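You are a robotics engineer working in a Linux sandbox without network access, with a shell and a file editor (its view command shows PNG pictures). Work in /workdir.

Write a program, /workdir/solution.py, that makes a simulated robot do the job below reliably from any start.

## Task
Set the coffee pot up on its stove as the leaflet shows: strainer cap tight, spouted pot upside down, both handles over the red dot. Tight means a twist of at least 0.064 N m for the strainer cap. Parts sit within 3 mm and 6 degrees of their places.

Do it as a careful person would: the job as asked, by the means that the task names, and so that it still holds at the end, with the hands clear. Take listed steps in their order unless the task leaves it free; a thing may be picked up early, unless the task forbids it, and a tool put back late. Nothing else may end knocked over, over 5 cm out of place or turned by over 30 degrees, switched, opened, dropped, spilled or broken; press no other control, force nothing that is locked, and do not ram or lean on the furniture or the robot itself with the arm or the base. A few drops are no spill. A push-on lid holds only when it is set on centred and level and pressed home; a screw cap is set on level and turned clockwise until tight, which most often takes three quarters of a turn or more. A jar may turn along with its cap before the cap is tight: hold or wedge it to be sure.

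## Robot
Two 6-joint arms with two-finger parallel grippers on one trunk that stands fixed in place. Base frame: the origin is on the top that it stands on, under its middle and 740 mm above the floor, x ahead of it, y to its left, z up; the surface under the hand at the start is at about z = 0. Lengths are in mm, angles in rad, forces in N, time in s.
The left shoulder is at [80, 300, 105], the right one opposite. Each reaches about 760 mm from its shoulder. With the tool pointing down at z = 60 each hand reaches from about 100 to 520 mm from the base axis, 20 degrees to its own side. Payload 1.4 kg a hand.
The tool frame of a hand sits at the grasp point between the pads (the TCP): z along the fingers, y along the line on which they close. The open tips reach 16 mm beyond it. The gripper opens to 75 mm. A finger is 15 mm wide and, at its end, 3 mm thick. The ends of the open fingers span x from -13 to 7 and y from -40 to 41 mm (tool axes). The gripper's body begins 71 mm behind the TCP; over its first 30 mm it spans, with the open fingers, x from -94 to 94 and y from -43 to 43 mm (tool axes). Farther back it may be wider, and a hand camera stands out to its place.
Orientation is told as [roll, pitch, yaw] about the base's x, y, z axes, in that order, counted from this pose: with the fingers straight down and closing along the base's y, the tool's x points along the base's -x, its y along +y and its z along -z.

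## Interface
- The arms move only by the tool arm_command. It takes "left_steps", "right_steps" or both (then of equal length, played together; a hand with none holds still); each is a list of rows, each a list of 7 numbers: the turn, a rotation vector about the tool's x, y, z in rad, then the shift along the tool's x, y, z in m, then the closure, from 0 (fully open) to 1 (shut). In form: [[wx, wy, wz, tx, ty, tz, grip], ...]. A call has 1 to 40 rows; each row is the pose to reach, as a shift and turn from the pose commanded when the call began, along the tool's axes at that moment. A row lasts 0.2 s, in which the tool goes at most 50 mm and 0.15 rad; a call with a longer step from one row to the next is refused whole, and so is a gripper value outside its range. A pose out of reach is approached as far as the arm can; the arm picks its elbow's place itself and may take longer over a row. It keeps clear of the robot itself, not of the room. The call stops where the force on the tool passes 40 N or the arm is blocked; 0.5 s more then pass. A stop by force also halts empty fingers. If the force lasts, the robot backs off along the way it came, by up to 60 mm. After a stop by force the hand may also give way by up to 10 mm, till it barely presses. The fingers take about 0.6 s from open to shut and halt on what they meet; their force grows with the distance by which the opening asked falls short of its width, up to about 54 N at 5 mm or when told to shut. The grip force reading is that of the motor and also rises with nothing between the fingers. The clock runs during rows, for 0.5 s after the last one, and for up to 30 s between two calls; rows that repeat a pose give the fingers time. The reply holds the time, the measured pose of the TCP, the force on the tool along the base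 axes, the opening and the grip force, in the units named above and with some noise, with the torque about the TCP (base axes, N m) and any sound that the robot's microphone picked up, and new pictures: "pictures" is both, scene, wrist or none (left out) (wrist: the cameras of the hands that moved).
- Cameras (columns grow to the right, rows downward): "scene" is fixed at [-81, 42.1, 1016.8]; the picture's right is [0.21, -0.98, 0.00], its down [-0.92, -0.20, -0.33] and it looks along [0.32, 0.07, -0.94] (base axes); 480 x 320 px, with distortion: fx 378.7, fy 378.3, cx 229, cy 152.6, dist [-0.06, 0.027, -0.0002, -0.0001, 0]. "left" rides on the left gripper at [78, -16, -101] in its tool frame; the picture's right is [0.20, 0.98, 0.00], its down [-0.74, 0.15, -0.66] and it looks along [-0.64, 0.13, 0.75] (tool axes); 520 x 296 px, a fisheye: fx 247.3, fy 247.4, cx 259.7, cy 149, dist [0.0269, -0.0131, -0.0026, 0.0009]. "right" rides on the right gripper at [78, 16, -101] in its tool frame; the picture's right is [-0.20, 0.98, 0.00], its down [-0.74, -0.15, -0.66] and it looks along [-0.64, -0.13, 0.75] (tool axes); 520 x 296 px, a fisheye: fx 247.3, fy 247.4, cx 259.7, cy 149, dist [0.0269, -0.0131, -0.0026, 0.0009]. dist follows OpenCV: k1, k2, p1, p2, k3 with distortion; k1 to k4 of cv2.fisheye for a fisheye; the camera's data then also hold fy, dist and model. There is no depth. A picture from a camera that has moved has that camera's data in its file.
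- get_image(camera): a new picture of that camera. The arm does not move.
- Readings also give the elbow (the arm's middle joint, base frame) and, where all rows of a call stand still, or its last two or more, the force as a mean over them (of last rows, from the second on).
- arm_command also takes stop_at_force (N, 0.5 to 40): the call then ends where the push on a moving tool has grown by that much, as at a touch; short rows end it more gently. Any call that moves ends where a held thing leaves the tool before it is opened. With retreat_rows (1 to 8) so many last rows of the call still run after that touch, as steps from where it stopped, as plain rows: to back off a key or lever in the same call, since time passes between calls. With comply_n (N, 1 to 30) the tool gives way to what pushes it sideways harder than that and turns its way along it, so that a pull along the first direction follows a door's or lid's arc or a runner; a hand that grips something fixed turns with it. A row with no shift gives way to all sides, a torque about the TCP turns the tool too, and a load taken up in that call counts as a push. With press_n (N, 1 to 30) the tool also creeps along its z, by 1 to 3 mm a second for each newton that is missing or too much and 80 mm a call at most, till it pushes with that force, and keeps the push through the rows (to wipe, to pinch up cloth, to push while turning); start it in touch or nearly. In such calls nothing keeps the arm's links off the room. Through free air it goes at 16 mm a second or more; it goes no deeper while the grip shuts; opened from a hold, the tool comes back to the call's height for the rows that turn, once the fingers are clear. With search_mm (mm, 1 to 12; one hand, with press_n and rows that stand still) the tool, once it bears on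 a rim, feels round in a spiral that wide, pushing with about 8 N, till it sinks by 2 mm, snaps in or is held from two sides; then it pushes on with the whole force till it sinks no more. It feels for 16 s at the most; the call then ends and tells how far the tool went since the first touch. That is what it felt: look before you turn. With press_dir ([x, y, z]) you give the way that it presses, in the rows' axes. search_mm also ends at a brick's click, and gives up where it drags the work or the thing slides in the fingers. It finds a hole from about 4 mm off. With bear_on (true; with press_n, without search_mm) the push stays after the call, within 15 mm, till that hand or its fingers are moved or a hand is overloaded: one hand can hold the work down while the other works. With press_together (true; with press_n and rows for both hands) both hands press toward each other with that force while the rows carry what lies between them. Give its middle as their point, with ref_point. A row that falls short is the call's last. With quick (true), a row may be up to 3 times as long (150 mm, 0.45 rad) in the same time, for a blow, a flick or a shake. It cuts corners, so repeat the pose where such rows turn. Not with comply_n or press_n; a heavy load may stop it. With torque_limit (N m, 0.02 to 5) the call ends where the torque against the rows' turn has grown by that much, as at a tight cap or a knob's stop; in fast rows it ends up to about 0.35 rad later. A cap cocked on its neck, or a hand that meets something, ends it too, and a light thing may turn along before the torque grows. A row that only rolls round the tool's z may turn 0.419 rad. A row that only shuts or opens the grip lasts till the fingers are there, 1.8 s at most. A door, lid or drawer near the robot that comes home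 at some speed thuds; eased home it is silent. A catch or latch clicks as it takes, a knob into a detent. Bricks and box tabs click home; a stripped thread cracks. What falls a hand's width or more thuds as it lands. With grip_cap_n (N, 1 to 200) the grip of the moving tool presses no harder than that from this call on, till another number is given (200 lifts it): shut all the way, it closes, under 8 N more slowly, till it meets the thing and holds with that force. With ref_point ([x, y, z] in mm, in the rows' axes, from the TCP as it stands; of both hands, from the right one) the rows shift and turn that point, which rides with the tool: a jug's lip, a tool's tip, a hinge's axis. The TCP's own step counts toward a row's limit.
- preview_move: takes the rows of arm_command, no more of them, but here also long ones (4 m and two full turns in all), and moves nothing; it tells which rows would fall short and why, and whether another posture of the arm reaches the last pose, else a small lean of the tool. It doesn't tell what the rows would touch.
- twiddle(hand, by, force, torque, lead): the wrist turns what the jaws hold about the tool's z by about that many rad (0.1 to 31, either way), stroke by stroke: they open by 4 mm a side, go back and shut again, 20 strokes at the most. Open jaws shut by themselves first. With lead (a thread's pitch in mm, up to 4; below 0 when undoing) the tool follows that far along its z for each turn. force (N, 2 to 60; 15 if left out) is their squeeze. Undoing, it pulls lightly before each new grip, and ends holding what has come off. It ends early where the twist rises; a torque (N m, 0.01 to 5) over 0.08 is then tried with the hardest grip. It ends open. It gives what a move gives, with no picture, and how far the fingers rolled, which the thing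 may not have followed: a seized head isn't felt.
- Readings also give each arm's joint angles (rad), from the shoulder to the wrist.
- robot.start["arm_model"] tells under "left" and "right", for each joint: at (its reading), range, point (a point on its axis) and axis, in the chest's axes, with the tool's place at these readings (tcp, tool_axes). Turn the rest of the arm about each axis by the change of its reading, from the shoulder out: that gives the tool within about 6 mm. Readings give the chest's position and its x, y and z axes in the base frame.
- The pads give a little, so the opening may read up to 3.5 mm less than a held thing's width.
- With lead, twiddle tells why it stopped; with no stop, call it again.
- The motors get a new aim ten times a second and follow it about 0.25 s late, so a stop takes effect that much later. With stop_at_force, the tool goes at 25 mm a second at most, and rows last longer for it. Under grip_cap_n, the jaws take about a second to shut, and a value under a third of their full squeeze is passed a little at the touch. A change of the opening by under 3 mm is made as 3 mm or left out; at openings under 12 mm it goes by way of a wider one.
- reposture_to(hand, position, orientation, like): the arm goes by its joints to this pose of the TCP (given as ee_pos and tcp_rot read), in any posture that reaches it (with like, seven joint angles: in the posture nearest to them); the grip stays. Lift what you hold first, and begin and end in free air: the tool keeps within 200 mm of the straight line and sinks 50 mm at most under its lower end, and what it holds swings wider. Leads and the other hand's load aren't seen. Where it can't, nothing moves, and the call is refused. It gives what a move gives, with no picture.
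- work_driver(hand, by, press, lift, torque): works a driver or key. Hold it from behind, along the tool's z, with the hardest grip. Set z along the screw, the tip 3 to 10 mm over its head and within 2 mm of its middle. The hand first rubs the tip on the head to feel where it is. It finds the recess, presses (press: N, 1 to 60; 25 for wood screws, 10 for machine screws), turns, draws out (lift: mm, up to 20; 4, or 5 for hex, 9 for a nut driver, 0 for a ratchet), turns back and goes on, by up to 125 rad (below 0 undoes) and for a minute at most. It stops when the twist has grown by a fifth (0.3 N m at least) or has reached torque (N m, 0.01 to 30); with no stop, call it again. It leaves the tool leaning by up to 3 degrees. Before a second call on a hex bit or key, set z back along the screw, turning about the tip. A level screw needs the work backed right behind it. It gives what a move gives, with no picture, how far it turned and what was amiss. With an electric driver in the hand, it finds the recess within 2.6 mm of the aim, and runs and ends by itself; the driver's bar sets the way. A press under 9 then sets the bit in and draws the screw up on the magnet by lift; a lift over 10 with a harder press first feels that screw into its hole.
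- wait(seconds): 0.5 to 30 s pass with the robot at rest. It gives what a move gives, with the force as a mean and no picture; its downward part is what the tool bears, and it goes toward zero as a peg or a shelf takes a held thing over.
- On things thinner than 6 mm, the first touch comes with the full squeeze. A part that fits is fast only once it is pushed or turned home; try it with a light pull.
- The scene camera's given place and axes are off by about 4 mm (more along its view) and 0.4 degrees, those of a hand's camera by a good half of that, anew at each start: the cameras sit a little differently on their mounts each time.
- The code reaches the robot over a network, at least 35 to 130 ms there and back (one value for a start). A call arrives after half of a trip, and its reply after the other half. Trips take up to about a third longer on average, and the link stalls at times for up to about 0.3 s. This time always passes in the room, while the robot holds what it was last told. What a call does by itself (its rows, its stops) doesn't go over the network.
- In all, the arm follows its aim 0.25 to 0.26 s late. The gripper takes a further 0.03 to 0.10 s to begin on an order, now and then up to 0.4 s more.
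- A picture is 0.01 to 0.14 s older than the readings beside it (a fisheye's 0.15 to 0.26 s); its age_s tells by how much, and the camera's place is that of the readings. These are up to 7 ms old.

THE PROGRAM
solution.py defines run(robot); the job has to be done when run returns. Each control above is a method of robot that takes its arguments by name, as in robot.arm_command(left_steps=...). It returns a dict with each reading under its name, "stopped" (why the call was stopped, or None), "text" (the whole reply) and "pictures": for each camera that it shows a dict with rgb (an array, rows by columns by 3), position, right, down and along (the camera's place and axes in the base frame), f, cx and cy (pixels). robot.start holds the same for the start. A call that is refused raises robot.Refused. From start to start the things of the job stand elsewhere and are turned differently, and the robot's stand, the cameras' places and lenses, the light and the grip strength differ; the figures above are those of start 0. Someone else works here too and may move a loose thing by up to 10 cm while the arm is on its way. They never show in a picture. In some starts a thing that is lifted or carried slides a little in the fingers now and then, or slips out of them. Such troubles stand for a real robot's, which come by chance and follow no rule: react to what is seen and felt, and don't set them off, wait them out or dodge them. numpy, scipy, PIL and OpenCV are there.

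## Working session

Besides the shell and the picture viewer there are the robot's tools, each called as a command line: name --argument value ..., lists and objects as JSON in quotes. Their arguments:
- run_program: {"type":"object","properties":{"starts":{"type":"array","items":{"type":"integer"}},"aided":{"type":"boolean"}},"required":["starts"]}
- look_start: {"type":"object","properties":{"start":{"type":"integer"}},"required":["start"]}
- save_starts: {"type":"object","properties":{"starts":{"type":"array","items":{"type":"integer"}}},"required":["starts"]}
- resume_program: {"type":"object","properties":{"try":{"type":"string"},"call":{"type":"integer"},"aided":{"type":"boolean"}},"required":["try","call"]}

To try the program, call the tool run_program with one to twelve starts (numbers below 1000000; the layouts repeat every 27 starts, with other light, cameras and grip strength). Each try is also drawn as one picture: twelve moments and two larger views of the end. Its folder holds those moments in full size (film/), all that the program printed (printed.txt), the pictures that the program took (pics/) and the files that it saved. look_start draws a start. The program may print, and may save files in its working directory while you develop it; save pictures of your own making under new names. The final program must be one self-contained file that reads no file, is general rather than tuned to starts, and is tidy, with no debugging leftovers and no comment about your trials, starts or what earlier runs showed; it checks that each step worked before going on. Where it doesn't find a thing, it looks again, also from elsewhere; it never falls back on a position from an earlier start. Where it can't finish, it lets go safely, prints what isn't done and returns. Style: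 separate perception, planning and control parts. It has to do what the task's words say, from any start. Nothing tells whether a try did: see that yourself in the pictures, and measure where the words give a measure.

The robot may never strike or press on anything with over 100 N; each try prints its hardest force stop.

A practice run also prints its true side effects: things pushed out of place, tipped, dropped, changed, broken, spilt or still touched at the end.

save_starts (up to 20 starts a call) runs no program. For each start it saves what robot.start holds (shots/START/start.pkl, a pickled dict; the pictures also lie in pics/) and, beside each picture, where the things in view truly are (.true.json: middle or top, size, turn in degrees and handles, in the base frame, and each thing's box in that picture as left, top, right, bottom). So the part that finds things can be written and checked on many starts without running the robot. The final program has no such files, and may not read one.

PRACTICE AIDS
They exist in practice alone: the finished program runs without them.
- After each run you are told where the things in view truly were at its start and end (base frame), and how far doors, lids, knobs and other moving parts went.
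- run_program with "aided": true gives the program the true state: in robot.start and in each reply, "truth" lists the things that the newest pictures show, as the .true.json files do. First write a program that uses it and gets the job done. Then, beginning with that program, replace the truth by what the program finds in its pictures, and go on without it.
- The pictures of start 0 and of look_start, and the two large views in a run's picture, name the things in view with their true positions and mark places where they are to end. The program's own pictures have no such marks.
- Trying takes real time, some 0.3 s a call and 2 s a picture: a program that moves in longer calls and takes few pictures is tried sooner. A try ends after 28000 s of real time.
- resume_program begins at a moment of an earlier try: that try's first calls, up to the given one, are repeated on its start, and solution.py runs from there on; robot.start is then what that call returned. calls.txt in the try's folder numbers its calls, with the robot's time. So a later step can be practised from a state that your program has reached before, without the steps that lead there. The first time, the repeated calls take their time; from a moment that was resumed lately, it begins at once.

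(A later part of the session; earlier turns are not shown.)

```bash
cd /workdir && cat src/5_eyes.py src/7_control.py
```

```text
# ======================================================================================
# Perception: from pictures to the estimate
# ======================================================================================

TABLE_AREA = (-200, -860, 760, 860)
TABLE_SPOTS = lattice(range(-60, 661, 20), range(-700, 701, 20), [0])
SEARCH_ORDER = {"stove": 0.48, "burner": 0.28, "boiler": 0.45, "pot": 0.45, "basket": 0.4, "cap": 0.38}

# How a thing may move unnoticed, and from how many pixels on that is believed.
SLID_IN_FINGERS, PUSHED_ON_SEAT = (np.array([2.5, 0.3, 3, 0.015, 0.1, 0.06]), 1.0), (spread_of(3, 4, 0.1, 0.12), 2.0)


def on_table(across, yaw):
    """The doubt about a thing that stands on the table."""
    return spread_of(across, 0.05, 0.0005, yaw)


# A part that has fallen lies flat on the table, or on or against something low.
FLAT, PROPPED = on_table(60, 0.6), spread_of(60, 8, 0.2, 0.6)


def trust(fit):
    return 0.0 if fit is None or fit.surprise > 30 else fit.support


class Eyes:
    """Keeps the estimate up to date from pictures."""

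    def __init__(self, world):
        self.world = world
        self.opening = dict.fromkeys(HANDS, FULL_OPENING)
        self.wood = {}
        self.leaflet = None
        self.fixtures = MAST + ARM_STANDS
        self.confirmed, self.fallen = set(), set()
        self.mistakes, self.ghosts = [], {}
        self.lost_at = np.array([300.0, 0.0, 0.0])
        self.barred = {hand: [] for hand in HANDS}
        self.table_points = [(0.0, 0.0), *(foot[:2] for foot in FOOT.values())]

    def balls_of(self, hand):
        return arm_balls(hand, self.world.joints[hand], finger_balls(self.opening[hand]), self.world.pose_of(hand))

    def solids_of(self, name):
        frame = self.world.pose_of(name)
        return [solid.placed(frame) for solid in THINGS[name].solids]

    def obstacles(self, without):
        """The solids of the things. A part that is missed on the stove is kept clear of till it is found."""
        return ([solid for name in self.world.things() if name not in without for solid in self.solids_of(name)]
                + [solid for name, solids in self.ghosts.items() if name not in self.confirmed for solid in solids])

    def prepare(self, camera, data):
        """The picture, with what the fingers hide marked in it."""
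        picture = Picture(data, self.wood.get(camera))
        self.wood[camera] = picture.wood
        if camera in HANDS:
            self.world.move_joints(camera, joints_for(camera, picture.pose @ inverse(CAMERA_IN_TOOL[camera])))
            picture.pose = self.world.pose_of((camera, "camera"))
            picture.mask_fingers(inverse(self.world.value[camera, "camera"]), self.opening[camera])
        return picture

    def find_leaflet(self, picture):
        found = find(picture, self.materials_in(picture), LEAFLET_PATCHES, (-500, -1000, 1000, 1000), 12, 90, 0.2)[0]
        if found.score > 0.2:
            self.leaflet = upright(found.x, found.y, 0, found.yaw)
            # The wall is taken to be close behind the leaflet, unless the arms are farther back.
            balls = np.vstack([self.balls_of(hand) for hand in HANDS])
            depth = max(WALL_BEHIND_LEAFLET, (carry(inverse(self.leaflet), balls[:, :3])[:, 1] + balls[:, 3]).max() + 15)
            self.fixtures += [solid.placed(self.leaflet) for solid in LEAFLET_SOLIDS + [WALL.placed(upright(y=depth))]]

    def materials_in(self, picture, sought=None):
        """The materials in a picture, but for those of the robot, the leaflet and the other known parts."""
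        usable = picture.usable.copy()
        picture.mask_solids(MAST + ARM_STANDS)
        for hand in HANDS:
            picture.mask_balls(self.balls_of(hand))
        if self.leaflet is not None:
            picture.mask_solids([solid.placed(self.leaflet) for solid in LEAFLET_SOLIDS])
        for name in set(self.world.things()) - {"stove", *self.world.with_riders(sought)}:
            picture.mask_solids(self.solids_of(name))
        materials, picture.usable = picture.materials(), usable
        return materials

    def map_table(self, picture):
        """Notes and returns at which spots a picture shows bare table."""
        wood = sample(self.materials_in(picture)["wood"], picture.project(TABLE_SPOTS[:, None] + ring(20, 0, 12)))
        is_bare = wood.min(1) > 0.3
        is_near = (np.abs(TABLE_SPOTS - (270, 0, 0)) <= (210, 460, 0)).all(1)
        self.table_points += list(TABLE_SPOTS[is_bare & is_near, :2])
        return is_bare

    def is_on_table(self, spot, margin):
        things = [self.world.pose_of(name)[:2, 3] for name in self.confirmed if self.world.is_loose(name)]
        hull = cv2.convexHull(np.float32(self.table_points + things))
        return cv2.pointPolygonTest(hull, (float(spot[0]), float(spot[1])), True) > margin

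    def finds(self, picture, name, kinds, area, step, count):
        """Where the colours tell of a thing within an area: scores, spots on the table, and postures."""
        materials, postures = self.materials_in(picture, name), [POSTURES[kind][0] for kind in kinds]
        if name in self.fallen:
            materials["wood"], postures = np.maximum(materials["wood"], materials["brown"]), POSTURES[name]
        for posture in postures:
            patches = [(material, carry(posture.rest, points).round(1)) for material, points in posture.patches]
            turns = 180 // step if THINGS[name].has_yaw or is_lying(posture.rest) else 1
            for found in find(picture, materials, patches, area, step, turns, count=count):
                spot = upright(found.x, found.y, 0, found.yaw)
                if not self.is_taken(spot, name):
                    yield found.score, spot, posture

    def scan(self, picture, area, doubt, strictness):
        """Searches an area for the things that are not known yet. From afar the two cans look alike."""
        fixtures = SolidSet(self.fixtures)
        for name in [name for name in SEARCH_ORDER if name not in self.world.things()]:
            kinds = CANS if name in CANS else [name]
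            for score, spot, posture in sorted(self.finds(picture, name, kinds, area, 4, 5), key=lambda found: -found[0]):
                is_mistake = any(other in kinds and norm(wrong - spot[:2, 3]) < 30 for other, wrong in self.mistakes)
                if (score > strictness * SEARCH_ORDER[name] and not is_mistake
                        and fixtures.distances(carry(spot, [(0, 0, 30)])).min() > 10):
                    self.world.put(name, None, spot @ posture.rest, on_table(doubt, 0.12))
                    break

    def lose(self, name):
        """Takes in that a thing is not where it was. A part may have fallen."""
        self.confirmed.discard(name)
        self.fallen |= {name} & set(PARTS)
        self.ghosts.pop(name, None)
        self.lost_at = self.world.pose_of(name)[:3, 3]

    def forget(self, name):
        """Gives up a thing's place. It is not taken to be there again, and the part under it is in doubt."""
        self.mistakes.append((name, middle_of(name, self.world.pose_of(name))[:2]))
        if self.world.parent[name] in PARTS:
            self.lose(self.world.parent[name])
        for lost in reversed(self.world.with_riders(name)):
            if self.world.parent[lost] is not None:
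                self.lose(lost)
                self.ghosts[lost] = self.solids_of(lost)
            del self.world.parent[lost]

    def unevenness(self, picture, name):
        """How mottled a can's top is: the boiler is open there, the pot shows its flat bottom."""
        points = np.vstack([ring(radius, 60, radius) for radius in range(3, 25, 3)])
        pixels = picture.project(carry(self.world.pose_of(name), points))
        is_shown = sample(picture.usable, pixels) > 0.99
        light = np.log(sample(cv2.GaussianBlur(picture.channels[BLUE], (0, 0), 1), pixels, 1.0))[is_shown]
        x, y, _ = points[is_shown].T
        terms = np.column_stack([x ** 0, x, y, x * x, x * y, y * y])
        return np.abs(light - terms @ np.linalg.lstsq(terms, light, rcond=None)[0]).mean()

    def outline_of(self, name, picture, in_camera):
        """The thing's edges that nothing hides."""
        eye = inverse(in_camera)[:3, 3]
        outline = Outline(posture_of(name, picture.pose @ in_camera).edges, eye, self.world.is_loose(name))
        points = carry(picture.pose @ in_camera, outline.points)
        is_hidden = sample(picture.usable, picture.project(points)) < 0.5 if len(points) else np.zeros(0, bool)
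        for solid in THINGS[name].solids:
            is_hidden |= solid.hides(outline.points, eye, -1.5)
        for other in set(self.world.things()) - {name}:
            for solid in self.solids_of(other):
                is_hidden |= solid.hides(points, picture.pose[:3, 3], 0.5)
        outline.keep(~is_hidden)
        return outline

    def fit(self, name, picture, guess, spread):
        outline = self.outline_of(name, picture, guess)
        if (~outline.is_faint).sum() < 12 or norm(guess[:3, 3]) > 450:
            return None
        fit = fit_edges(picture, outline, guess, spread)
        return fit if len(fit.slopes) else None

    def observe(self, hand, picture, wanted):
        """Fits what a hand's picture shows, and searches for the wanted things. Returns those found."""
        world, seen = self.world, set()
        for name in dict.fromkeys([*wanted, *(name for name in THINGS if name in self.confirmed)]):
            if world.parent[name] is not None:
                is_seen = self.follow(hand, picture, name, may_have_slipped=name in wanted)
            else:
                is_sure = (name not in self.fallen - self.confirmed
                           and np.trace(world.doubt(name, (hand, "camera"))[:3, :3]) < 8 ** 2)
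                is_seen = is_sure and self.follow(hand, picture, name)
                if not is_seen and (name in wanted or (is_sure and self.is_gone(hand, picture, name))):
                    is_seen = self.seek(hand, picture, name)
            if is_seen:
                seen.add(name)
        return seen

    def fit_in_place(self, hand, picture, name, shift=np.zeros(6), sunk=0.0):
        """Fits a thing about where it is expected, or so much lower, allowing for a shift."""
        world, camera = self.world, (hand, "camera")
        picture.pose = world.pose_of(camera)
        spread = world.doubt(name, camera) + world.slack(name, shift)
        return self.fit(name, picture, world.relative(name, camera)[0] @ upright(z=-sunk), spread)

    def is_gone(self, hand, picture, name):
        """Whether a thing's place is in plain view, and the thing is not there."""
        fit = self.fit_in_place(hand, picture, name)
        return fit is not None and len(fit.slopes) > 30 and fit.support < 0.25

    def follow(self, hand, picture, name, may_have_slipped=False):
        """Corrects the estimate by a thing that is about where it is expected. Tells whether it is."""
        fit = self.fit_in_place(hand, picture, name)
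        if may_have_slipped and fit is not None and trust(fit) < 0.8:
            is_held = self.world.parent[name] in HANDS
            shift, least = SLID_IN_FINGERS if is_held else PUSHED_ON_SEAT
            fits = {sunk: self.fit_in_place(hand, picture, name, shift, sunk)
                    for sunk in np.arange(0, GRIP_DEPTH[name] if is_held and trust(fit) < 0.5 else 1, 5)}
            sunk, shifted = max(fits.items(), key=lambda item: trust(item[1]) - 0.004 * item[0])
            if trust(shifted) > max(trust(fit) + 0.2, 0.65):
                if trust(fit) == 0 or pixels_between(fit, shifted) > least:
                    self.world.value[name] = self.world.value[name] @ upright(z=-sunk)
                    self.world.loosen(name, shift)
                    fit = shifted
                elif trust(fit) < 0.5:
                    return True
        if trust(fit) < 0.5:
            return False
        self.world.correct(name, (hand, "camera"), fit.pose, fit.information, fit.pull)
        return True

    def guesses(self, picture, name, reach=130):
        """Places round a thing's last one at which it may be: each with its posture, and the doubt about it."""
        last = self.world.pose_of(name)
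        x, y, _ = middle_of(name, last)
        area = (x - reach, y - reach, x + reach, y + reach)
        for score, spot, posture in self.finds(picture, name, [name], area, 3, 3):
            if THINGS[name].has_yaw:
                turns = [0]
            else:
                turns = np.arange(12) * pi / 6 if is_lying(posture.rest) else [yaw_of(last)]
            if score > 0.2:
                for turn, doubt in itertools.product(turns, (FLAT, PROPPED) if name in self.fallen else [FLAT]):
                    yield spot @ upright(yaw=turn) @ posture.rest, posture, doubt

    def seek(self, hand, picture, name):
        """Searches the table round a thing's last place for it, and fits it there."""
        world, camera, fits = self.world, (hand, "camera"), []
        picture.pose = world.pose_of(camera)
        for place, posture, doubt in self.guesses(picture, name):
            guess = inverse(picture.pose) @ place
            fit = self.fit(name, picture, guess, self.spread_after_find(name, camera, guess, posture, doubt))
            if fit and fit.support > 0.55:
                fits.append((fit.met * fit.support * (1 if doubt is FLAT else 0.8), fit, place, doubt))
        if fits:
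            _, fit, place, doubt = max(fits, key=lambda entry: entry[0])
            miss = to_twist(inverse(world.relative(name, camera)[0]) @ fit.pose)
            expected = world.doubt(name, camera) + np.diag(spread_of(0.5, 2, 0.03, 0.03) ** 2)
            if miss @ np.linalg.solve(expected, miss) > 16:
                world.put(name, None, place, doubt)
            world.correct(name, camera, fit.pose, fit.information, fit.pull)
        return bool(fits)

    def is_taken(self, spot, name):
        """Whether another thing is known to be over a spot. A fallen part may lie on the stove's board."""
        solids = [solid for other in self.world.things() if other != name and self.world.is_loose(other)
                  for solid in self.solids_of(other)]
        if name in self.fallen and "stove" in self.world.things():
            solids[0] = cylinder(28, 0, 67).placed(self.world.pose_of("stove"))
        return bool(solids) and SolidSet(solids).distances(carry(spot, [(0, 0, 10)])).min() < 12

    def spread_after_find(self, name, camera, guess, posture, doubt):
        """What stays of a doubt once it is known where in the picture a thing shows, and about how it is turned."""
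        shown = pose(posture.patches[0][1].mean(0))
        ray, up = unit(inverse(guess @ shown)[:3, 3]), posture.rest[2, :3]
        across = (np.eye(3) - np.outer(ray, ray)) @ adjoint(inverse(shown))[:3]
        information = across.T @ across / 3 ** 2
        information[3:, 3:] += np.outer(up, up) / (0.08 if THINGS[name].has_yaw else 0.16) ** 2
        spread = (covariance_in(inverse(guess), self.world.doubt(camera, None))
                  + covariance_in(inverse(posture.rest), np.diag(doubt ** 2)))
        return np.linalg.solve(np.eye(6) + spread @ information, spread)
# ======================================================================================
# Control
# ======================================================================================

# The most that a row moves: the TCP in mm, the tool and any joint in rad.
BRISK, CARRYING, GENTLE = (38, 0.125, 0.16), (22, 0.08, 0.11), (5, 0.04, 0.04)
MAX_ROWS = 40


class Lag:
    """How far each joint stays behind its command: by a bias, and by friction against its way."""

    def __init__(self):
        self.values = np.column_stack([[0, 0, 0.004, 0, 0, 0], [0.005, 0.009, 0.009, 0.008, 0.005, 0.006]])
        self.covariances = np.tile(np.diag([0.004, 0.002]) ** 2, (6, 1, 1))

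    def expected(self, ways):
        return self.values[:, 0] - ways * self.values[:, 1]

    def loosen(self, bias):
        self.covariances += np.diag([bias, bias / 4]) ** 2

    def learn(self, ways, lags, scatter):
        for j in np.nonzero(ways)[0]:
            row = np.array([1.0, -ways[j]])
            shared = self.covariances[j] @ row
            gain = shared / (row @ shared + scatter ** 2)
            self.values[j] += gain * np.clip(lags[j] - row @ self.values[j], -0.01, 0.01)
            self.covariances[j] -= np.outer(gain, shared)
        self.values[:, 1] = self.values[:, 1].clip(0.001, 0.03)


class Arm:
    """Drives one arm, so that its tool truly gets where it is sent."""

    def __init__(self, robot, eyes, hand):
        self.robot, self.eyes, self.world, self.hand = robot, eyes, eyes.world, hand
        self.lag = Lag()
        self.commanded = None
        self.closure = 0.0
        self.take(robot.start)

    @property
    def joints(self):
        return self.world.joints[self.hand]

    @property
    def tool(self):
        return self.world.pose_of(self.hand)

    @property
    def opening(self):
        return self.eyes.opening[self.hand]

    @property
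    def resting_command(self):
        return self.joints - self.lag.expected(0)

    def take(self, reply):
        """Takes in the readings; the TCP's position is finer than the joint angles."""
        q = np.array(reply[f"{self.hand}_joint angles"], float)[MOVING_JOINTS]
        miss = reply[f"{self.hand}_ee_pos"] - tool_pose(self.hand, q)[:3, 3]
        self.world.move_joints(self.hand, q + np.linalg.pinv(jacobian(self.hand, q)[:3]) @ miss)
        self.eyes.opening[self.hand] = float(reply[f"{self.hand}_gripper_width"])
        self.reply = reply

    def anchor(self):
        """Commands the pose that the arm has, so that its command is known."""
        self.commanded = tool_pose(self.hand, self.resting_command)
        angles = Rotation.from_matrix(self.commanded[:3, :3] @ DOWN).as_euler("xyz")
        try:
            self.take(self.robot.reposture_to(hand=self.hand, position=self.commanded[:3, 3].tolist(),
                                              orientation=angles.tolist()))
        except self.robot.Refused:
            self.lag.loosen(0.01)

    def play(self, commands, closures=None, **options):
        """Sends joint commands as rows."""
        if self.commanded is None:
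            self.anchor()
        tools = [tool_pose(self.hand, q) for q in commands]
        closures = [self.closure] * len(tools) if closures is None else closures
        twists = [to_twist(inverse(self.commanded) @ tool) for tool in tools]
        rows = [[*map(float, twist[3:]), *map(float, twist[:3] / 1000), float(closure)]
                for twist, closure in zip(twists, closures)]
        try:
            reply = self.robot.arm_command(**{f"{self.hand}_steps": rows}, **options)
        except self.robot.Refused as refusal:
            self.commanded = None
            raise Trouble(f"a move of the {self.hand} arm was refused: {refusal}") from refusal
        self.take(reply)
        self.commanded, self.closure = tools[-1], closures[-1]
        if "would meet" in reply["text"]:
            self.eyes.barred[self.hand].append(commands[-1])
        if reply["stopped"] or "out of reach" in reply["text"]:
            self.commanded = None
            raise Trouble(f"the {self.hand} arm was stopped: {reply['stopped'] or 'out of reach'}")

    def timed(self, waypoints, speed):
        """Splits joint waypoints into runs of rows, each with a soft start and end."""
        tools = [tool_pose(self.hand, q) for q in waypoints]
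        twists = np.array([to_twist(inverse(a) @ b) for a, b in zip(tools, tools[1:])])
        steps = np.column_stack([norm(twists[:, :3]), norm(twists[:, 3:]), np.abs(np.diff(waypoints, axis=0)).max(1)])
        clock = np.concatenate([[0], np.cumsum((steps / speed).max(1) + 1e-6)])
        runs = int(max(clock[-1] / (MAX_ROWS - 8), norm(twists[:, 3:]).sum() / 2.8)) + 1
        length = clock[-1] / runs
        count = next(n for n in range(1, MAX_ROWS) if self.paces(n).sum() >= length)
        times = np.cumsum(self.paces(count)) * length / self.paces(count).sum()
        return [np.column_stack([np.interp(run * length + times, clock, joint) for joint in waypoints.T])
                for run in range(runs)]

    @staticmethod
    def paces(count):
        return np.minimum(np.minimum(np.arange(1, count + 1), np.arange(count, 0, -1)) / 3, 1)

    def waypoints(self, tools):
        joints = [self.world.joints_at(self.hand, tool) for tool in tools]
        if not all(map(is_in_range, joints)):
            raise Trouble(f"a pose is out of the {self.hand} arm's reach")
        return np.array(joints)

    def leading(self, start, run):
        """Commands that lead each joint by its lag, and the way in which each joint turns last."""
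        commands, ways, turning_point = [], np.zeros(6), start
        for q in run:
            has_moved = (np.abs(q - turning_point) > 0.0004) | ((q - turning_point) * ways > 0)
            ways = np.where(has_moved, np.sign(q - turning_point), ways)
            turning_point = np.where(has_moved, q, turning_point)
            commands.append(q - self.lag.expected(ways))
        return commands, ways

    def follow(self, tools, speed, is_free=True, look=False):
        """Goes through true poses of the tool; at the end the joints slacken."""
        runs = self.timed(np.vstack([self.joints, self.waypoints(tools)]), speed)
        for run in runs:
            start = self.joints
            commands, ways = self.leading(start, run)
            self.play(commands + [commands[-1], commands[-1], run[-1] - self.lag.expected(0)],
                      **({"pictures": "wrist"} if look and run is runs[-1] else {}))
            if is_free:
                extent = min(norm(run[-1] - start), 0.5)
                self.lag.loosen(0.0004 + 0.004 * extent)
                self.lag.learn(ways, self.joints - commands[-1], 0.003 + 0.008 * extent)

    def go(self, tool, speed=GENTLE, **options):
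        self.follow(straight_line(self.tool, tool), speed, **options)

    def press_along(self, tools, push):
        """Follows poses while pressing straight down with a force, which stays on.

        Returns the clockwise twist that the hand then exerts, with the friction of its joints, in N m.
        """
        run = self.waypoints(tools)
        commands = [command + press_offset(self.hand, q, push) for command, q in zip(self.leading(run[0], run)[0], run)]
        self.play(self.ramp_to(commands[0]) + commands[1:] + commands[-1:] * 3)
        return self.reply[f"{self.hand}_wrist_torque"][2]

    def ramp_to(self, command):
        if self.commanded is None:
            self.anchor()
        start = joints_for(self.hand, self.commanded)
        return list(np.linspace(start, command, min(int(np.abs(command - start).max() / 0.025), 25) + 2)[1:])

    def relax(self):
        """Takes a push off."""
        self.play(self.ramp_to(self.resting_command))

    def set_opening(self, opening, rows=3, **options):
        closures = np.linspace(self.closure, 1 - np.clip(opening / FULL_OPENING, 0, 1), rows + 1)[1:].tolist()
        self.play([self.resting_command] * (rows + 2), closures + closures[-1:] * 2, **options)
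        self.lag.loosen(0.002)

    def picture(self):
        """The hand's newest picture."""
        pictures = self.reply.get("pictures") or self.robot.get_image(camera=self.hand)["pictures"]
        self.reply = {}
        return self.eyes.prepare(self.hand, pictures[self.hand])


class Crew:
    """Both arms, and what is known of the table."""

    def __init__(self, robot):
        self.robot = robot
        self.world = World()
        self.eyes = Eyes(self.world)
        self.arms = {hand: Arm(robot, self.eyes, hand) for hand in HANDS}
        self.last_picture = None

    def space(self, hand):
        return Space(self.eyes, hand).mind_other_arm(self.eyes)

    def nearest_hand(self, name):
        return min(HANDS, key=lambda hand: norm(self.world.pose_of(name)[:3, 3] - self.world.pose_of(hand)[:3, 3]))

    def travel(self, hand, tool, margin=ROUTE_MARGIN, look=False):
        """Goes to a pose round everything in the way; if need be, the other arm makes more room."""
        arm = self.arms[hand]
        try:
            route = self.space(hand).route(arm.tool, tool, margin)
        except Trouble:
            self.park(other_hand(hand), 1.3)
            route = self.space(hand).route(arm.tool, tool, margin / 2)
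        arm.follow(route, CARRYING if self.world.held_by(hand) else BRISK, look=look)

    def park(self, hand, swing=0.5):
        """Draws an arm up and outward, out of the other one's way."""
        arm, space = self.arms[hand], self.space(hand)
        tool = parking_place(space, swing)
        if norm(to_twist(inverse(arm.tool) @ tool)) > 30:
            try:
                route = space.route(arm.tool, tool, 25)
            except Trouble:
                route = space.route(arm.tool, tool, ROUTE_MARGIN / 2)
            arm.follow(route, BRISK)

    def look(self, hand, *wanted):
        """Takes in a picture of a hand's camera. Returns the things that were found in it."""
        self.last_picture = self.arms[hand].picture()
        return self.eyes.observe(hand, self.last_picture, wanted)

    def face(self, hand, point, margin, **choices):
        """Brings a hand's camera over a point. Tells whether that was possible."""
        self.park(other_hand(hand))
        tool = best_view(self.space(hand), point, margin, **choices)
        if tool is not None:
            self.travel(hand, tool, margin, look=True)
        return tool is not None

    def sees(self, hand, name):
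        """Looks for a thing, which may show itself or by what it carries."""
        return bool(self.look(hand, name) & set(self.world.with_riders(name)))

    def view(self, hand, name, turn, margin):
        """Goes to look at a thing from close by. Tells whether it was found."""
        return self.face(hand, middle_of(name, self.world.pose_of(name)), margin, turn=turn) and self.sees(hand, name)
```

```bash
cd /workdir && head -330 src/6_planning.py
```

```text
# ======================================================================================
# Planning
# ======================================================================================

JOINT_MARGIN = 0.04
ROUTE_MARGIN = 12.0
SLIDING_ROOM = 10.0
LEANS = (-0.6, -0.45, -0.3, -0.15, 0.0, 0.12, 0.25, 0.38, 0.52, 0.68, 0.85)
MOST_LEAN = 1.1
TURNS = np.arange(36) * 2 * pi / 36

# hold: the tool's pose in the part's frame. goal: where the part goes. opening: of the fingers on the way in.
Transfer = namedtuple("Transfer", "merit hand hold goal opening")


def stance(position, yaw, lean, bank=0.0):
    """A pose of the tool. With lean, the camera's side is lower and the fingers point ahead."""
    return pose(position, rot_z(yaw) @ rot_y(-lean) @ rot_x(bank) @ DOWN)


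def points_down(tool):
    return -tool[2, 2] > cos(MOST_LEAN)


def to_polar(hand, tool):
    """Swing, radius, height, yaw from the radius, lean and bank, round the arm's foot."""
    x, y, z = tool[:3, 3] - FOOT[hand]
    axes, swing = tool[:3, :3] @ DOWN, atan2(y, x)
    return np.array([swing, hypot(x, y), z, wrap(atan2(axes[1, 0], axes[0, 0]) - swing),
                     asin(axes[2, 0]), atan2(axes[2, 1], axes[2, 2])])


def from_polar(hand, polar):
    swing, radius, z, yaw, lean, bank = polar
    return stance(FOOT[hand] + (radius * cos(swing), radius * sin(swing), z), swing + yaw, lean, bank)


def backed_off(tool, distance):
    return tool @ pose((0, 0, -distance))


def straight_line(start, end, step=6.0):
    """Poses from one to another, without the first."""
    twist = to_twist(inverse(start) @ end)
    count = int(max(norm(twist[:3]), 150 * norm(twist[3:])) / step) + 1
    return [start @ from_twist(twist * k / count) for k in range(1, count + 1)]


def hold_on(name, turn, lean):
    """The tool's pose in the frame of a part that it holds."""
    part = PARTS[name]
    height = part.tip_height + part.depth * cos(lean) + 5.5 * abs(sin(lean))
    return stance((0, 0, height), turn, lean) @ pose((-1, 0, part.depth - 15.5))


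class Space:
    """What one arm, with what it holds, has to keep clear of."""

    def __init__(self, eyes, hand, opening=None, without=()):
        world = self.world = eyes.world
        self.hand, self.barred = hand, eyes.barred[hand]
        self.fingers = finger_balls(eyes.opening[hand] if opening is None else opening)
        held = [name for name in world.with_riders(hand)[1:] if name not in without]
        self.load = np.vstack([np.zeros((0, 3))] + [solid.placed(world.relative(name, hand)[0]).outline()
                                                    for name in held for solid in THINGS[name].solids])
        self.load = np.vstack([self.load, self.load - SLIDING_ROOM * world.pose_of(hand)[2, :3]])
        things = eyes.obstacles((*held, *without))
        self.solids = SolidSet(things + eyes.fixtures)
        self.berths = np.array([0] * len(things) + [5 if solid in ARM_STANDS else 12 for solid in eyes.fixtures])[:, None]
        self.other_arm = None

    def mind_other_arm(self, eyes):
        self.other_arm = eyes.balls_of(other_hand(self.hand))
        return self

    def joints(self, tool, margin=JOINT_MARGIN):
        q = self.world.joints_at(self.hand, tool)
        return q if is_in_range(q, margin) else None

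    def clearance(self, tool, over_table=True):
        """The least gap at a pose of the tool, in mm; far below zero if the arm cannot get there."""
        q = self.joints(tool)
        if q is None:
            return -1000.0
        balls = arm_balls(self.hand, q, self.fingers, tool)
        balls = np.vstack([balls, np.column_stack([carry(tool, self.load), np.zeros(len(self.load))])])
        moving, hand = balls[2:], balls[13:]
        gaps = [(self.solids.distances(moving[:, :3]) - self.berths - moving[:, 3]).min(), body_gap(self.hand, q),
                *(100 * norm(q - barred) - 25 for barred in self.barred)]
        if len(self.load):
            gaps.append(ball_gap(balls[:7], balls[-len(self.load):]) - 10)
        if over_table:
            gaps.append((hand[:, 2] - hand[:, 3]).min())
        if self.other_arm is not None:
            gaps.append(ball_gap(moving, self.other_arm) - 20)
        return min(gaps)

    def lowest_point(self, tool):
        return carry(tool, np.vstack([self.load, self.fingers[:, :3]]))[:, 2].min()

    def route(self, start, end, margin=ROUTE_MARGIN):
        """Poses of the tool that lead from one pose to another, keeping a held part about level."""
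        if self.joints(end, 0.01) is None:
            raise Trouble(f"a pose is out of the {self.hand} arm's reach")
        return Router(self, start, end, margin).route()

    def has_route(self, start, end):
        try:
            return bool(self.route(start, end, ROUTE_MARGIN / 2))
        except Trouble:
            return False


class Router:
    """Finds a way between two poses of the tool, in polar terms round the arm's foot."""

    SCALE = np.array([300, 1, 1, 110, 150, 150])

    def __init__(self, space, start, end, margin):
        self.space, self.margin = space, margin
        self.tool_at = partial(from_polar, space.hand)
        self.ends = np.array([to_polar(space.hand, start), to_polar(space.hand, end)])
        self.end_gaps = np.array([max(space.clearance(start), -25), max(space.clearance(end), 0)]) - 1
        self.hang = max(tool[2, 3] - space.lowest_point(tool) for tool in (start, end))

    def is_clear(self, polar):
        """Near the ends it may be as tight as it is there."""
        allowed = (self.end_gaps + norm((self.ends - polar) * self.SCALE) / 8).min()
        return self.space.clearance(self.tool_at(polar)) >= min(allowed, self.margin)

    def between(self, start, end):
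        return np.linspace(start, end, int(norm((end - start) * self.SCALE) / 12) + 2)[1:]

    def is_open(self, start, end):
        polars = self.between(start, end)[:-1]
        return all(self.is_clear(polars[k]) for k in sorted(range(len(polars)), key=lambda k: (k + 2) % 4))

    def above(self, polar, floor, tilt):
        """The pose raised until all that hangs from the hand is over a height, tilted, and drawn into reach."""
        candidates = [polar + (0, shift, max(floor + self.hang - polar[2], 30 * tilt), 0, tilt, 0)
                      for shift in (0, -15, 15, -30, 30, -45, 50, -60, -80, -100, -130)]
        return next(filter(self.is_clear, candidates), None)

    def plain_ways(self):
        """Straight where it is near or high; else over the loose things. Tilted a little, the hand gets higher."""
        start, end = self.ends
        if norm(self.tool_at(start)[:3, 3] - self.tool_at(end)[:3, 3]) < 70 or self.ends[:, 2].min() - self.hang > 80:
            yield [start, end]
        for tilt, floor in itertools.product((0, 0.15, 0.3, 0.45), (82, 110, 150, 60, 200)):
            first, last = self.above(start, floor, tilt), self.above(end, floor, tilt)
            if first is not None and last is not None:
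                yield [start, first, last, end]
                for share in (0.3, 0.7):
                    middle = self.above(first + share * (last - first) + (0, 30, 0, 0, 0, 0), floor, 0.15)
                    if middle is not None:
                        yield [start, first, middle, last, end]

    def random_way(self):
        """Grows a tree from each end toward random poses until the two meet."""
        random = np.random.default_rng(0)
        spread = np.array([0.3, 0, 0, 0.6, 0 if len(self.space.load) else 0.4, 0])
        trees = [[[end]] for end in self.ends]
        for count in range(900):
            goal = self.ends[0] + (self.ends[1] - self.ends[0]) * random.uniform(size=6) + random.normal(size=6) * spread
            goal[1:3] = random.uniform(110, 560), random.uniform(15, 200) + self.hang
            goal[4] += random.uniform(-0.05, 0.45)
            first = self.grow(trees[count % 2], goal, 8)
            second = self.grow(trees[1 - count % 2], first[-1], 100)
            if np.allclose(first[-1], second[-1]):
                return self.shortened((first + second[-2::-1])[::-1 if count % 2 else 1])
        raise Trouble(f"the {self.space.hand} arm finds no clear way")

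    def grow(self, tree, goal, steps):
        """Lengthens the branch that ends nearest to a pose toward it, and returns that branch."""
        branch = tree[norm((np.array([branch[-1] for branch in tree]) - goal) * self.SCALE).argmin()]
        for polar in itertools.takewhile(self.is_clear, self.between(branch[-1], goal)[:steps]):
            branch = branch + [polar]
            tree.append(branch)
        return branch

    def shortened(self, stops):
        kept, k = [stops[0]], 0
        while k < len(stops) - 1:
            k = next(j for j in range(len(stops) - 1, k, -1) if j == k + 1 or self.is_open(stops[k], stops[j]))
            kept.append(stops[k])
        return kept

    def route(self):
        stops = next((way for way in self.plain_ways() if all(map(self.is_open, way, way[1:]))), None)
        stops = stops or self.random_way()
        return [self.tool_at(polar) for start, end in zip(stops, stops[1:]) for polar in self.between(start, end)]


def other_hand(hand):
    return HANDS[hand == HANDS[0]]


def hands_near(point):
    return sorted(HANDS, key=lambda hand: norm(point - FOOT[hand]))


def parking_place(space, swing):
    """A high pose, swung outward by about an angle."""
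    poses = [from_polar(space.hand, (-MIRROR[space.hand] * turn, radius, 235, 0, 0.5, 0))
             for turn in swing + np.array([0, 0.4, -0.4, 0.8, -0.8, -1.2]) for radius in (235, 205)]
    return max(poses, key=lambda tool: min(space.clearance(tool), 26))


def best_view(space, point, margin, turn=0.0, distances=(105, 140, 190, 250)):
    """A pose from which the hand's camera sees a point from above, yawed by about an angle from the radius."""
    swing = to_polar(space.hand, pose(point))[0]
    choices = itertools.product(np.arange(-4, 5) * 0.4, (-0.25, 0.0, 0.2, 0.4, 0.6, 0.75), distances, (0.3, 0))

    def cost(choice):
        yaw, lean, distance, offset = choice
        return abs(yaw - turn) + 2 * abs(lean) + distance / 100 + 2 * (0.3 - offset)

    for yaw, lean, distance, offset in sorted(choices, key=cost):
        tool = stance(point, swing + yaw, lean) @ pose((offset * distance, 0, -distance))
        if tool[2, 3] > 100 and space.joints(tool, 0.1) is not None and space.clearance(tool) > margin:
            return tool
    return None


class Search:
    """Keeps track of where on the table a missing thing may still be."""

    def __init__(self, eyes):
        self.eyes = eyes
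        self.is_table, self.chances = np.zeros(len(TABLE_SPOTS), bool), np.ones(len(TABLE_SPOTS))

    def note(self, picture):
        is_bare = self.eyes.map_table(picture)
        self.is_table |= is_bare
        self.chances[is_bare] *= 0.1

    @staticmethod
    def blurred(values):
        grid = values.reshape(len(set(TABLE_SPOTS[:, 0])), -1).astype(float)
        return cv2.GaussianBlur(grid, (0, 0), 2.5).ravel()

    def next_spot(self):
        """The likeliest spot, which from then on counts as searched."""
        is_free = SolidSet(self.eyes.obstacles(()) + self.eyes.fixtures).distances(TABLE_SPOTS).min(0) > 20
        is_near_table = np.minimum(self.blurred(self.is_table) / 0.1 + 1e-4, 1)
        chances = self.chances * is_free * is_near_table * np.exp(-norm(TABLE_SPOTS - self.eyes.lost_at) / 250)
        spot = TABLE_SPOTS[np.argmax(chances * self.blurred(chances))]
        self.chances[norm(TABLE_SPOTS - spot) < 75] *= 0.1
        return spot


def free_spots(eyes, name):
    """Places on the table with room for a part, those between the arms first."""
    solids = SolidSet(eyes.obstacles(eyes.world.with_riders(name)) + eyes.fixtures)
    spots = lattice(range(140, 361, 20), range(-380, 381, 20), [10])
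    room = solids.distances(spots).min(0)
    chosen = []
    for k in np.argsort(norm(spots - (240, 0, 10)) - 3 * np.minimum(room, 110)):
        if room[k] > 55 and all(norm(spots[k] - spot) > 70 for spot in chosen) and eyes.is_on_table(spots[k], 25):
            chosen.append(spots[k])
    return [upright(x, y) for x, y, _ in chosen]


def spots_near(eyes, name):
    here = eyes.world.pose_of(name)[:3, 3]
    return sorted(free_spots(eyes, name), key=lambda spot: norm(spot[:3, 3] - here))[:12]


def spot_for_held(eyes, hand):
    """A roomy place near by to which a hand can take what it holds or, failing that, the one under it."""
    world, space = eyes.world, Space(eyes, hand).mind_other_arm(eyes)
    name = world.held_by(hand)
    here, hanging = world.pose_of(name), DOWN @ world.value[name][:3, :3]
    rest = resting(name, np.eye(3) if points_down(world.value[name]) else hanging)
    yaw = yaw_of(here @ inverse(rest))

    def tools(place):
        return [raised(place, height) @ inverse(world.value[name]) for height in (TransferPlanner.LIFT, 0, 60)]

    def room(place):
        return min(space.clearance(tool, over_table=False) for tool in tools(place))

    for spot in spots_near(eyes, name):
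        places = (spot @ upright(yaw=yaw + turn) @ rest for turn in sorted(wrap(TURNS), key=abs))
        place = next((place for place in places if room(place) > 18), None)
        if place is not None and space.has_route(world.pose_of(hand), tools(place)[0]):
            return place
    below = upright(*here[:2, 3], 0, yaw) @ rest
    if room(below) < -2 or not eyes.is_on_table(below[:3, 3], -30):
        raise Trouble(f"there is no room to put the {name} down")
    return below


def level(place):
    """The pose without its tilt, where that is slight."""
    return upright(*place[:3, 3], yaw_of(place)) if is_upright(place) else place


class Stack:
    """Where the parts belong, and whether they are there."""

    # Screwing the cap takes the boiler along a little, so it is set on that much the other way.
    HEAD_START = radians(3.5)
    COVERS = {"burner": "boiler", "boiler": "pot", "basket": "cap", "cap": "pot"}

    def __init__(self, world):
        self.world = world
        self.cap_sunk = 0.0
        self.is_cap_tight = False

    def height_of(self, name):
        return PARTS[name].seat - self.cap_sunk * (name == "cap")

    def height_over_table(self, name):
        return self.height_of(name) + self.height_over_table(PARTS[name].base) if name in PARTS else 0.0

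    def seat_of(self, name):
        """Where a part belongs: on the axis of what carries it, turned as the stove is."""
        yaw = yaw_of(self.world.pose_of("stove")) + self.HEAD_START * (name == "boiler" and not self.cap_sunk)
        x, y, _ = carry(self.world.pose_of(PARTS[name].base), (0, 0, self.height_of(name)))
        return upright(x, y, self.height_over_table(name), yaw)

    def miss_of(self, name):
        """The pose of a part's foot, seen from its seat."""
        return inverse(self.seat_of(name)) @ self.world.pose_of(name)

    def is_on(self, name):
        return name in PARTS and self.world.parent.get(name) == PARTS[name].base

    def is_seated(self, name):
```

```bash
cd /workdir && tail -n +331 src/6_planning.py
```

```text
        """Whether a part rests on its seat. One that is covered was seen to do so before."""
        if not self.is_on(name) or self.is_on(self.COVERS.get(name)):
            return self.is_on(name)
        miss = self.miss_of(name)
        return norm(miss[:2, 3]) < 2.8 and miss[2, 3] < 2.0 and tilt_of(miss) < radians(3.5)

    def off_axis(self):
        """How far the boiler, or a part on it, is from the stove's axis."""
        return max(norm(self.world.relative(name, "stove")[0][:2, 3]) for name in self.world.with_riders("boiler"))

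    def off_dot(self, name):
        return abs(yaw_of(self.world.relative(name, "stove")[0]))

    def is_in_place(self, name, degrees):
        """Whether a part is seated, with its handle so near to its aim and the boiler's load near the stove's axis."""
        if not self.is_seated(name) or not THINGS[name].has_yaw:
            return self.is_seated(name)
        return (abs(yaw_of(self.miss_of(name))) < radians(degrees) and self.off_dot(name) < radians(5)
                and (name == "pot" or self.off_axis() < 0.7 * degrees))

    def settle(self, released=None):
        """Takes in that the seated parts, and those that were just let go, rest on their seats."""
        for name in PARTS:
            if name == released or (name, released) == ("basket", "cap"):
                self.world.rest(name, self.height_of(name), PARTS[name].play)
            elif self.is_seated(name):
                self.world.rest(name, self.height_of(name), 3 * PARTS[name].play)

    def nudge(self, strength=1.0):
        """Takes in that the boiler may have been touched."""
        if self.is_on("boiler"):
            self.world.loosen("boiler", strength * spread_of(0.5, 0.1, 0.008, 0.015))

    def is_boiler_upset(self):
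        return self.is_on("boiler") and not self.is_seated("boiler")


class TransferPlanner:
    """Chooses the hand and the hold with which a part goes from its place to another.

    After setbacks it varies its choice, the more so the more there were.
    """

    HOVER, LIFT = 75.0, 25.0

    def __init__(self, eyes, name, setbacks, opening):
        self.random, self.setbacks = np.random.default_rng(setbacks), setbacks
        self.whims = {key: self.random.uniform(0, 1.5 * setbacks) for key in (*HANDS, *LEANS, *range(1, 13))}
        self.world, self.name, self.part = eyes.world, name, PARTS[name]
        self.eyes, self.moving, self.opening = eyes, eyes.world.with_riders(name), opening
        self.wide = {hand: Space(eyes, hand, opening, self.moving) for hand in HANDS}
        self.narrow = {hand: Space(eyes, hand, self.part.width + 4, self.moving) for hand in HANDS}
        self.holds = self.own_holds()

    def own_holds(self):
        """The holds that leave the part's handle and spout free, with a merit each."""
        solids = THINGS[self.name].solids
        holds = {}
        for k, lean in itertools.product(range(len(TURNS)), LEANS):
            hold = hold_on(self.name, TURNS[k], lean)
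            gap = 20.0
            if THINGS[self.name].has_yaw:
                balls = np.vstack([finger_balls(self.part.width), palm_balls("left"), palm_balls("right")])
                gap = (SolidSet(solids[1:]).distances(carry(hold, balls[:, :3])) - balls[:, 3]).min()
            if gap > 7:
                off = abs(lean - self.part.lean)
                holds[k, lean] = min(gap, 16) / 2 - 10 * off - 12 * off ** 2
        return holds

    def merit_of(self, space, tools, least, enough):
        """Grows with the room round the hand and to the joints' ends; None if there is too little."""
        joints = [space.joints(tool, 2 * JOINT_MARGIN) for tool in tools]
        if any(q is None for q in joints):
            return None
        gap = min(space.clearance(tool, over_table=False) for tool in tools)
        palm = carry(tools[0], palm_balls(space.hand)[:, :3])[:, 2] - palm_balls(space.hand)[:, 3]
        slack = min(min((q - JOINT_LOW).min(), (JOINT_HIGH - q).min()) for q in joints)
        if gap < least or palm.min() < 8:
            return None
        return 8 * (min(gap, enough) - least) / (enough - least) + 20 * min(slack, 0.25)

    def in_the_open(self, hand, tool):
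        return self.merit_of(self.wide[hand], [tool, backed_off(tool, self.HOVER), raised(tool, self.LIFT)], 4, 20)

    def on_stove(self, hand, tool):
        least, enough = (-6, 3) if self.name == "burner" else (-3, 1)
        return self.merit_of(self.narrow[hand], [raised(tool, 2), raised(tool, self.part.entry + 14)], least, enough)

    def liking(self, hand, k, lean):
        return self.holds.get((k, lean), -50) / 2 + self.whims[hand] + self.whims[lean] + self.whims[1 + k // 3]

    def options(self, place, judge):
        """The merit of each hand and hold with the part at a place."""
        merits = {(hand, k, lean): judge(hand, place @ hold_on(self.name, TURNS[k], lean))
                  for hand in HANDS if norm(place[:2, 3] - FOOT[hand][:2]) < 680 for k, lean in self.holds}
        return {key: merit + self.liking(*key) for key, merit in merits.items() if merit is not None}

    def best(self, picks, drops, goal):
        """The best transfer that both ends allow. A round part may arrive turned."""
        best = None
        for (hand, k, lean), merit in picks.items():
            for j in [k] if THINGS[self.name].has_yaw else range(len(TURNS)):
                if (hand, j, lean) in drops and (best is None or merit + drops[hand, j, lean] > best.merit):
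                    best = Transfer(merit + drops[hand, j, lean], hand, hold_on(self.name, TURNS[k], lean),
                                    goal @ upright(yaw=TURNS[j] - TURNS[k]), self.opening)
        return best

    def has_room(self, place):
        points = np.vstack([solid.placed(place).outline() for solid in THINGS[self.name].solids])
        return self.wide[HANDS[0]].solids.distances(points).min() > 18

    def plan(self, goal):
        """A transfer to the goal or, if no hand can do that in one go, to a spot on the way.

        Returns it, or None, and whether it leads to the goal.
        """
        picks = self.options(level(self.world.pose_of(self.name)), self.in_the_open)
        drops = self.options(goal, self.on_stove)
        direct = self.best(picks, drops, goal)
        if not picks or (direct is not None and direct.merit > 23):
            return direct, True
        best = (direct.merit + 4, direct, True) if direct else (-np.inf, None, False)
        for spot in free_spots(self.eyes, self.name)[:14]:
            at_spot = {(hand, k, lean): self.in_the_open(hand, spot @ hold_on(self.name, TURNS[k], lean))
                       for hand, lean in {key[::2] for key in (*picks, *drops)} for k in range(len(TURNS))}
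            for turn in range(0, len(TURNS), 2 if THINGS[self.name].has_yaw else len(TURNS)):
                if not self.has_room(spot @ upright(yaw=TURNS[turn])):
                    continue
                there = {(hand, (k - turn) % len(TURNS), lean): merit + self.liking(hand, (k - turn) % len(TURNS), lean)
                         for (hand, k, lean), merit in at_spot.items() if merit is not None}
                first, second = self.best(picks, there, spot @ upright(yaw=TURNS[turn])), self.best(there, drops, goal)
                if first and second and min(first.merit, second.merit) > best[0]:
                    best = (min(first.merit, second.merit), first, False)
            if best[0] > 27:
                break
        return best[1:]


class AsidePlanner(TransferPlanner):
    """Plans a move that stands a part on a free spot, however it rests now.

    Where the hand cannot turn it that far, the part is laid where it can be stood up next time.
    """

    # Tilts about the fingers' closing line with which a part is let go: it stands, rocks upright, or lies.
    TILTS = ((0,), (0.25, -0.25), (pi / 2, -pi / 2), (1.9, -1.9, 1.25, -1.25))

    def own_holds(self):
        """Holds from all sides in which the fingers touch only the part's round wall, with a merit each."""
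        thing, holds = THINGS[self.name], []
        whole, closed = SolidSet(thing.solids), finger_balls(self.part.width)
        juts_out = [norm(solid.outline()[:, :2]).max() > self.part.width / 2 + 3 for solid in thing.solids]
        on_the_way = np.vstack([finger_balls(self.opening) - (0, 0, back, 0) for back in (0, 10, 22)]
                               + [palm_balls(hand) for hand in HANDS])
        for turn, lean, lower in itertools.product(TURNS, np.arange(-15, 16) * 0.2, (0, 11, 22, 33)):
            hold = raised(hold_on(self.name, turn, lean), -lower) @ pose((0, 0, (11 - self.part.depth) * (lower > 0)))
            if 8 < carry(hold, (0, 0, 5))[2] < thing.height + 4:
                extras = whole.distances(carry(hold, closed[:, :3]))[juts_out] - closed[:, 3]
                gap = min(extras.min(initial=8), (whole.distances(carry(hold, on_the_way[:, :3])) - on_the_way[:, 3]).min())
                if gap > 2.5:
                    holds.append((hold, gap - lower / 8 + self.random.uniform(0, 2 * self.setbacks)))
        return holds

    def merit_at(self, hand, tool):
        """The merit of a pose of the open hand over the table; 0 if it cannot be taken."""
        if not points_down(tool) or abs(tool[2, 1]) > 0.6 or self.wide[hand].lowest_point(tool) < 4:
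            return 0.0
        return max((self.in_the_open(hand, tool) or -9) + 9 - 12 * abs(tool[2, 1]) - 4 * tool[2, 0] ** 2, 0.0)

    def picks(self, place, holds):
        for (hold, liking), hand in itertools.product(holds, HANDS):
            merit = self.merit_at(hand, place @ hold)
            if merit:
                yield Transfer(merit + liking + self.whims[hand], hand, hold, None, self.opening)

    def can_be_stood_up(self, place):
        """Whether a part there can be taken in a hold that leans forward once the part stands."""
        holds = [(hold, 0) for hold, _ in self.holds if points_down(hold) and hold[2, 0] < 0]
        return any(pick.merit > 15 for pick in self.picks(place, holds))

    def tilted(self, hold, tilt):
        return resting(self.name, cv2.Rodrigues(tilt * hold[:3, 1])[0])

    def goals(self, pick, tilt, spots):
        """Places at which a hand can let the part go with a tilt."""
        rest, lying = self.tilted(pick.hold, tilt), self.tilted(pick.hold, np.sign(tilt) * pi / 2)
        for spot, yaw in itertools.product(spots, (0, 0.5, -0.5, 1, -1, 1.5, -1.5, 1.9, -1.9)):
            turned = spot @ upright(yaw=yaw - to_polar(pick.hand, spot @ rest @ pick.hold)[3])
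            if (self.merit_at(pick.hand, turned @ rest @ pick.hold) > 12 and self.has_room(turned @ rest)
                    and (abs(tilt) < 1 or self.can_be_stood_up(turned @ lying))):
                yield turned @ rest

    def plan(self, _=None):
        picks = sorted(self.picks(level(self.world.pose_of(self.name)), self.holds), key=lambda pick: -pick.merit)
        spots = spots_near(self.eyes, self.name)
        for tilts in self.TILTS:
            moves = ((pick, tilt) for pick in picks for tilt in tilts if points_down(self.tilted(pick.hold, tilt) @ pick.hold))
            for pick, tilt in itertools.islice(moves, 16):
                for goal in self.goals(pick, tilt, spots):
                    return pick._replace(goal=goal), False
        return None, False


def plan_transfer(planner, eyes, name, setbacks, goal=None):
    """Plans with the fingers wide open or, where there is no room for that, just wide enough."""
    for opening in (FULL_OPENING, PARTS[name].width + 10):
        transfer, is_direct = planner(eyes, name, setbacks, opening).plan(goal)
        if transfer is not None:
            return transfer, is_direct
    raise Trouble(f"no hand can move the {name} to where it has to go")


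# A clockwise stroke round the cap: the hand, its lean, the hold's first yaw, and how far it turns.
Stroke = namedtuple("Stroke", "merit hand lean start span")
SHORTEST_STROKE = 0.62


def can_press(space, tool):
    """Whether the open hand has room at a pose and over it, and the arm can be told to press there."""
    q = space.joints(tool, 0.12)
    if q is None or min(space.clearance(tool), space.clearance(raised(tool, 25))) < 7:
        return False
    command = q + press_offset(space.hand, q, FULL_PRESS)
    return is_in_range(command, 0.06) and body_gap(space.hand, command) > 12


def plan_stroke(eyes, preferred, setbacks):
    """The longest stroke that a hand can make, with a liking for one hand and for a slight lean."""
    place, random = pose(eyes.world.pose_of("cap")[:3, 3]), np.random.default_rng(setbacks)
    strokes = []
    for hand, lean in itertools.product(HANDS, [lean for lean in LEANS if lean > 0]):
        space = Space(eyes, hand, FULL_OPENING, ["cap"])
        is_free = [can_press(space, place @ hold_on("cap", yaw, lean)) for yaw in TURNS]
        liking = 4 * (hand == preferred) - 15 * abs(lean - 0.25) + random.uniform(0, 3 * setbacks)
        for first in range(len(TURNS)):
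            longest = max(17 - 2 * setbacks, 6)
            count = next((n for n in range(longest) if not is_free[first - n]), longest)
            span = (count - 1) * TURNS[1]
            if span > SHORTEST_STROKE:
                off_middle = abs(space.joints(place @ hold_on("cap", TURNS[first - count // 2], lean))[5])
                strokes.append(Stroke(count - off_middle + liking, hand, lean, TURNS[first], span))
    if not strokes:
        raise Trouble("no hand can turn the cap")
    return max(strokes, key=lambda stroke: stroke.merit)
```

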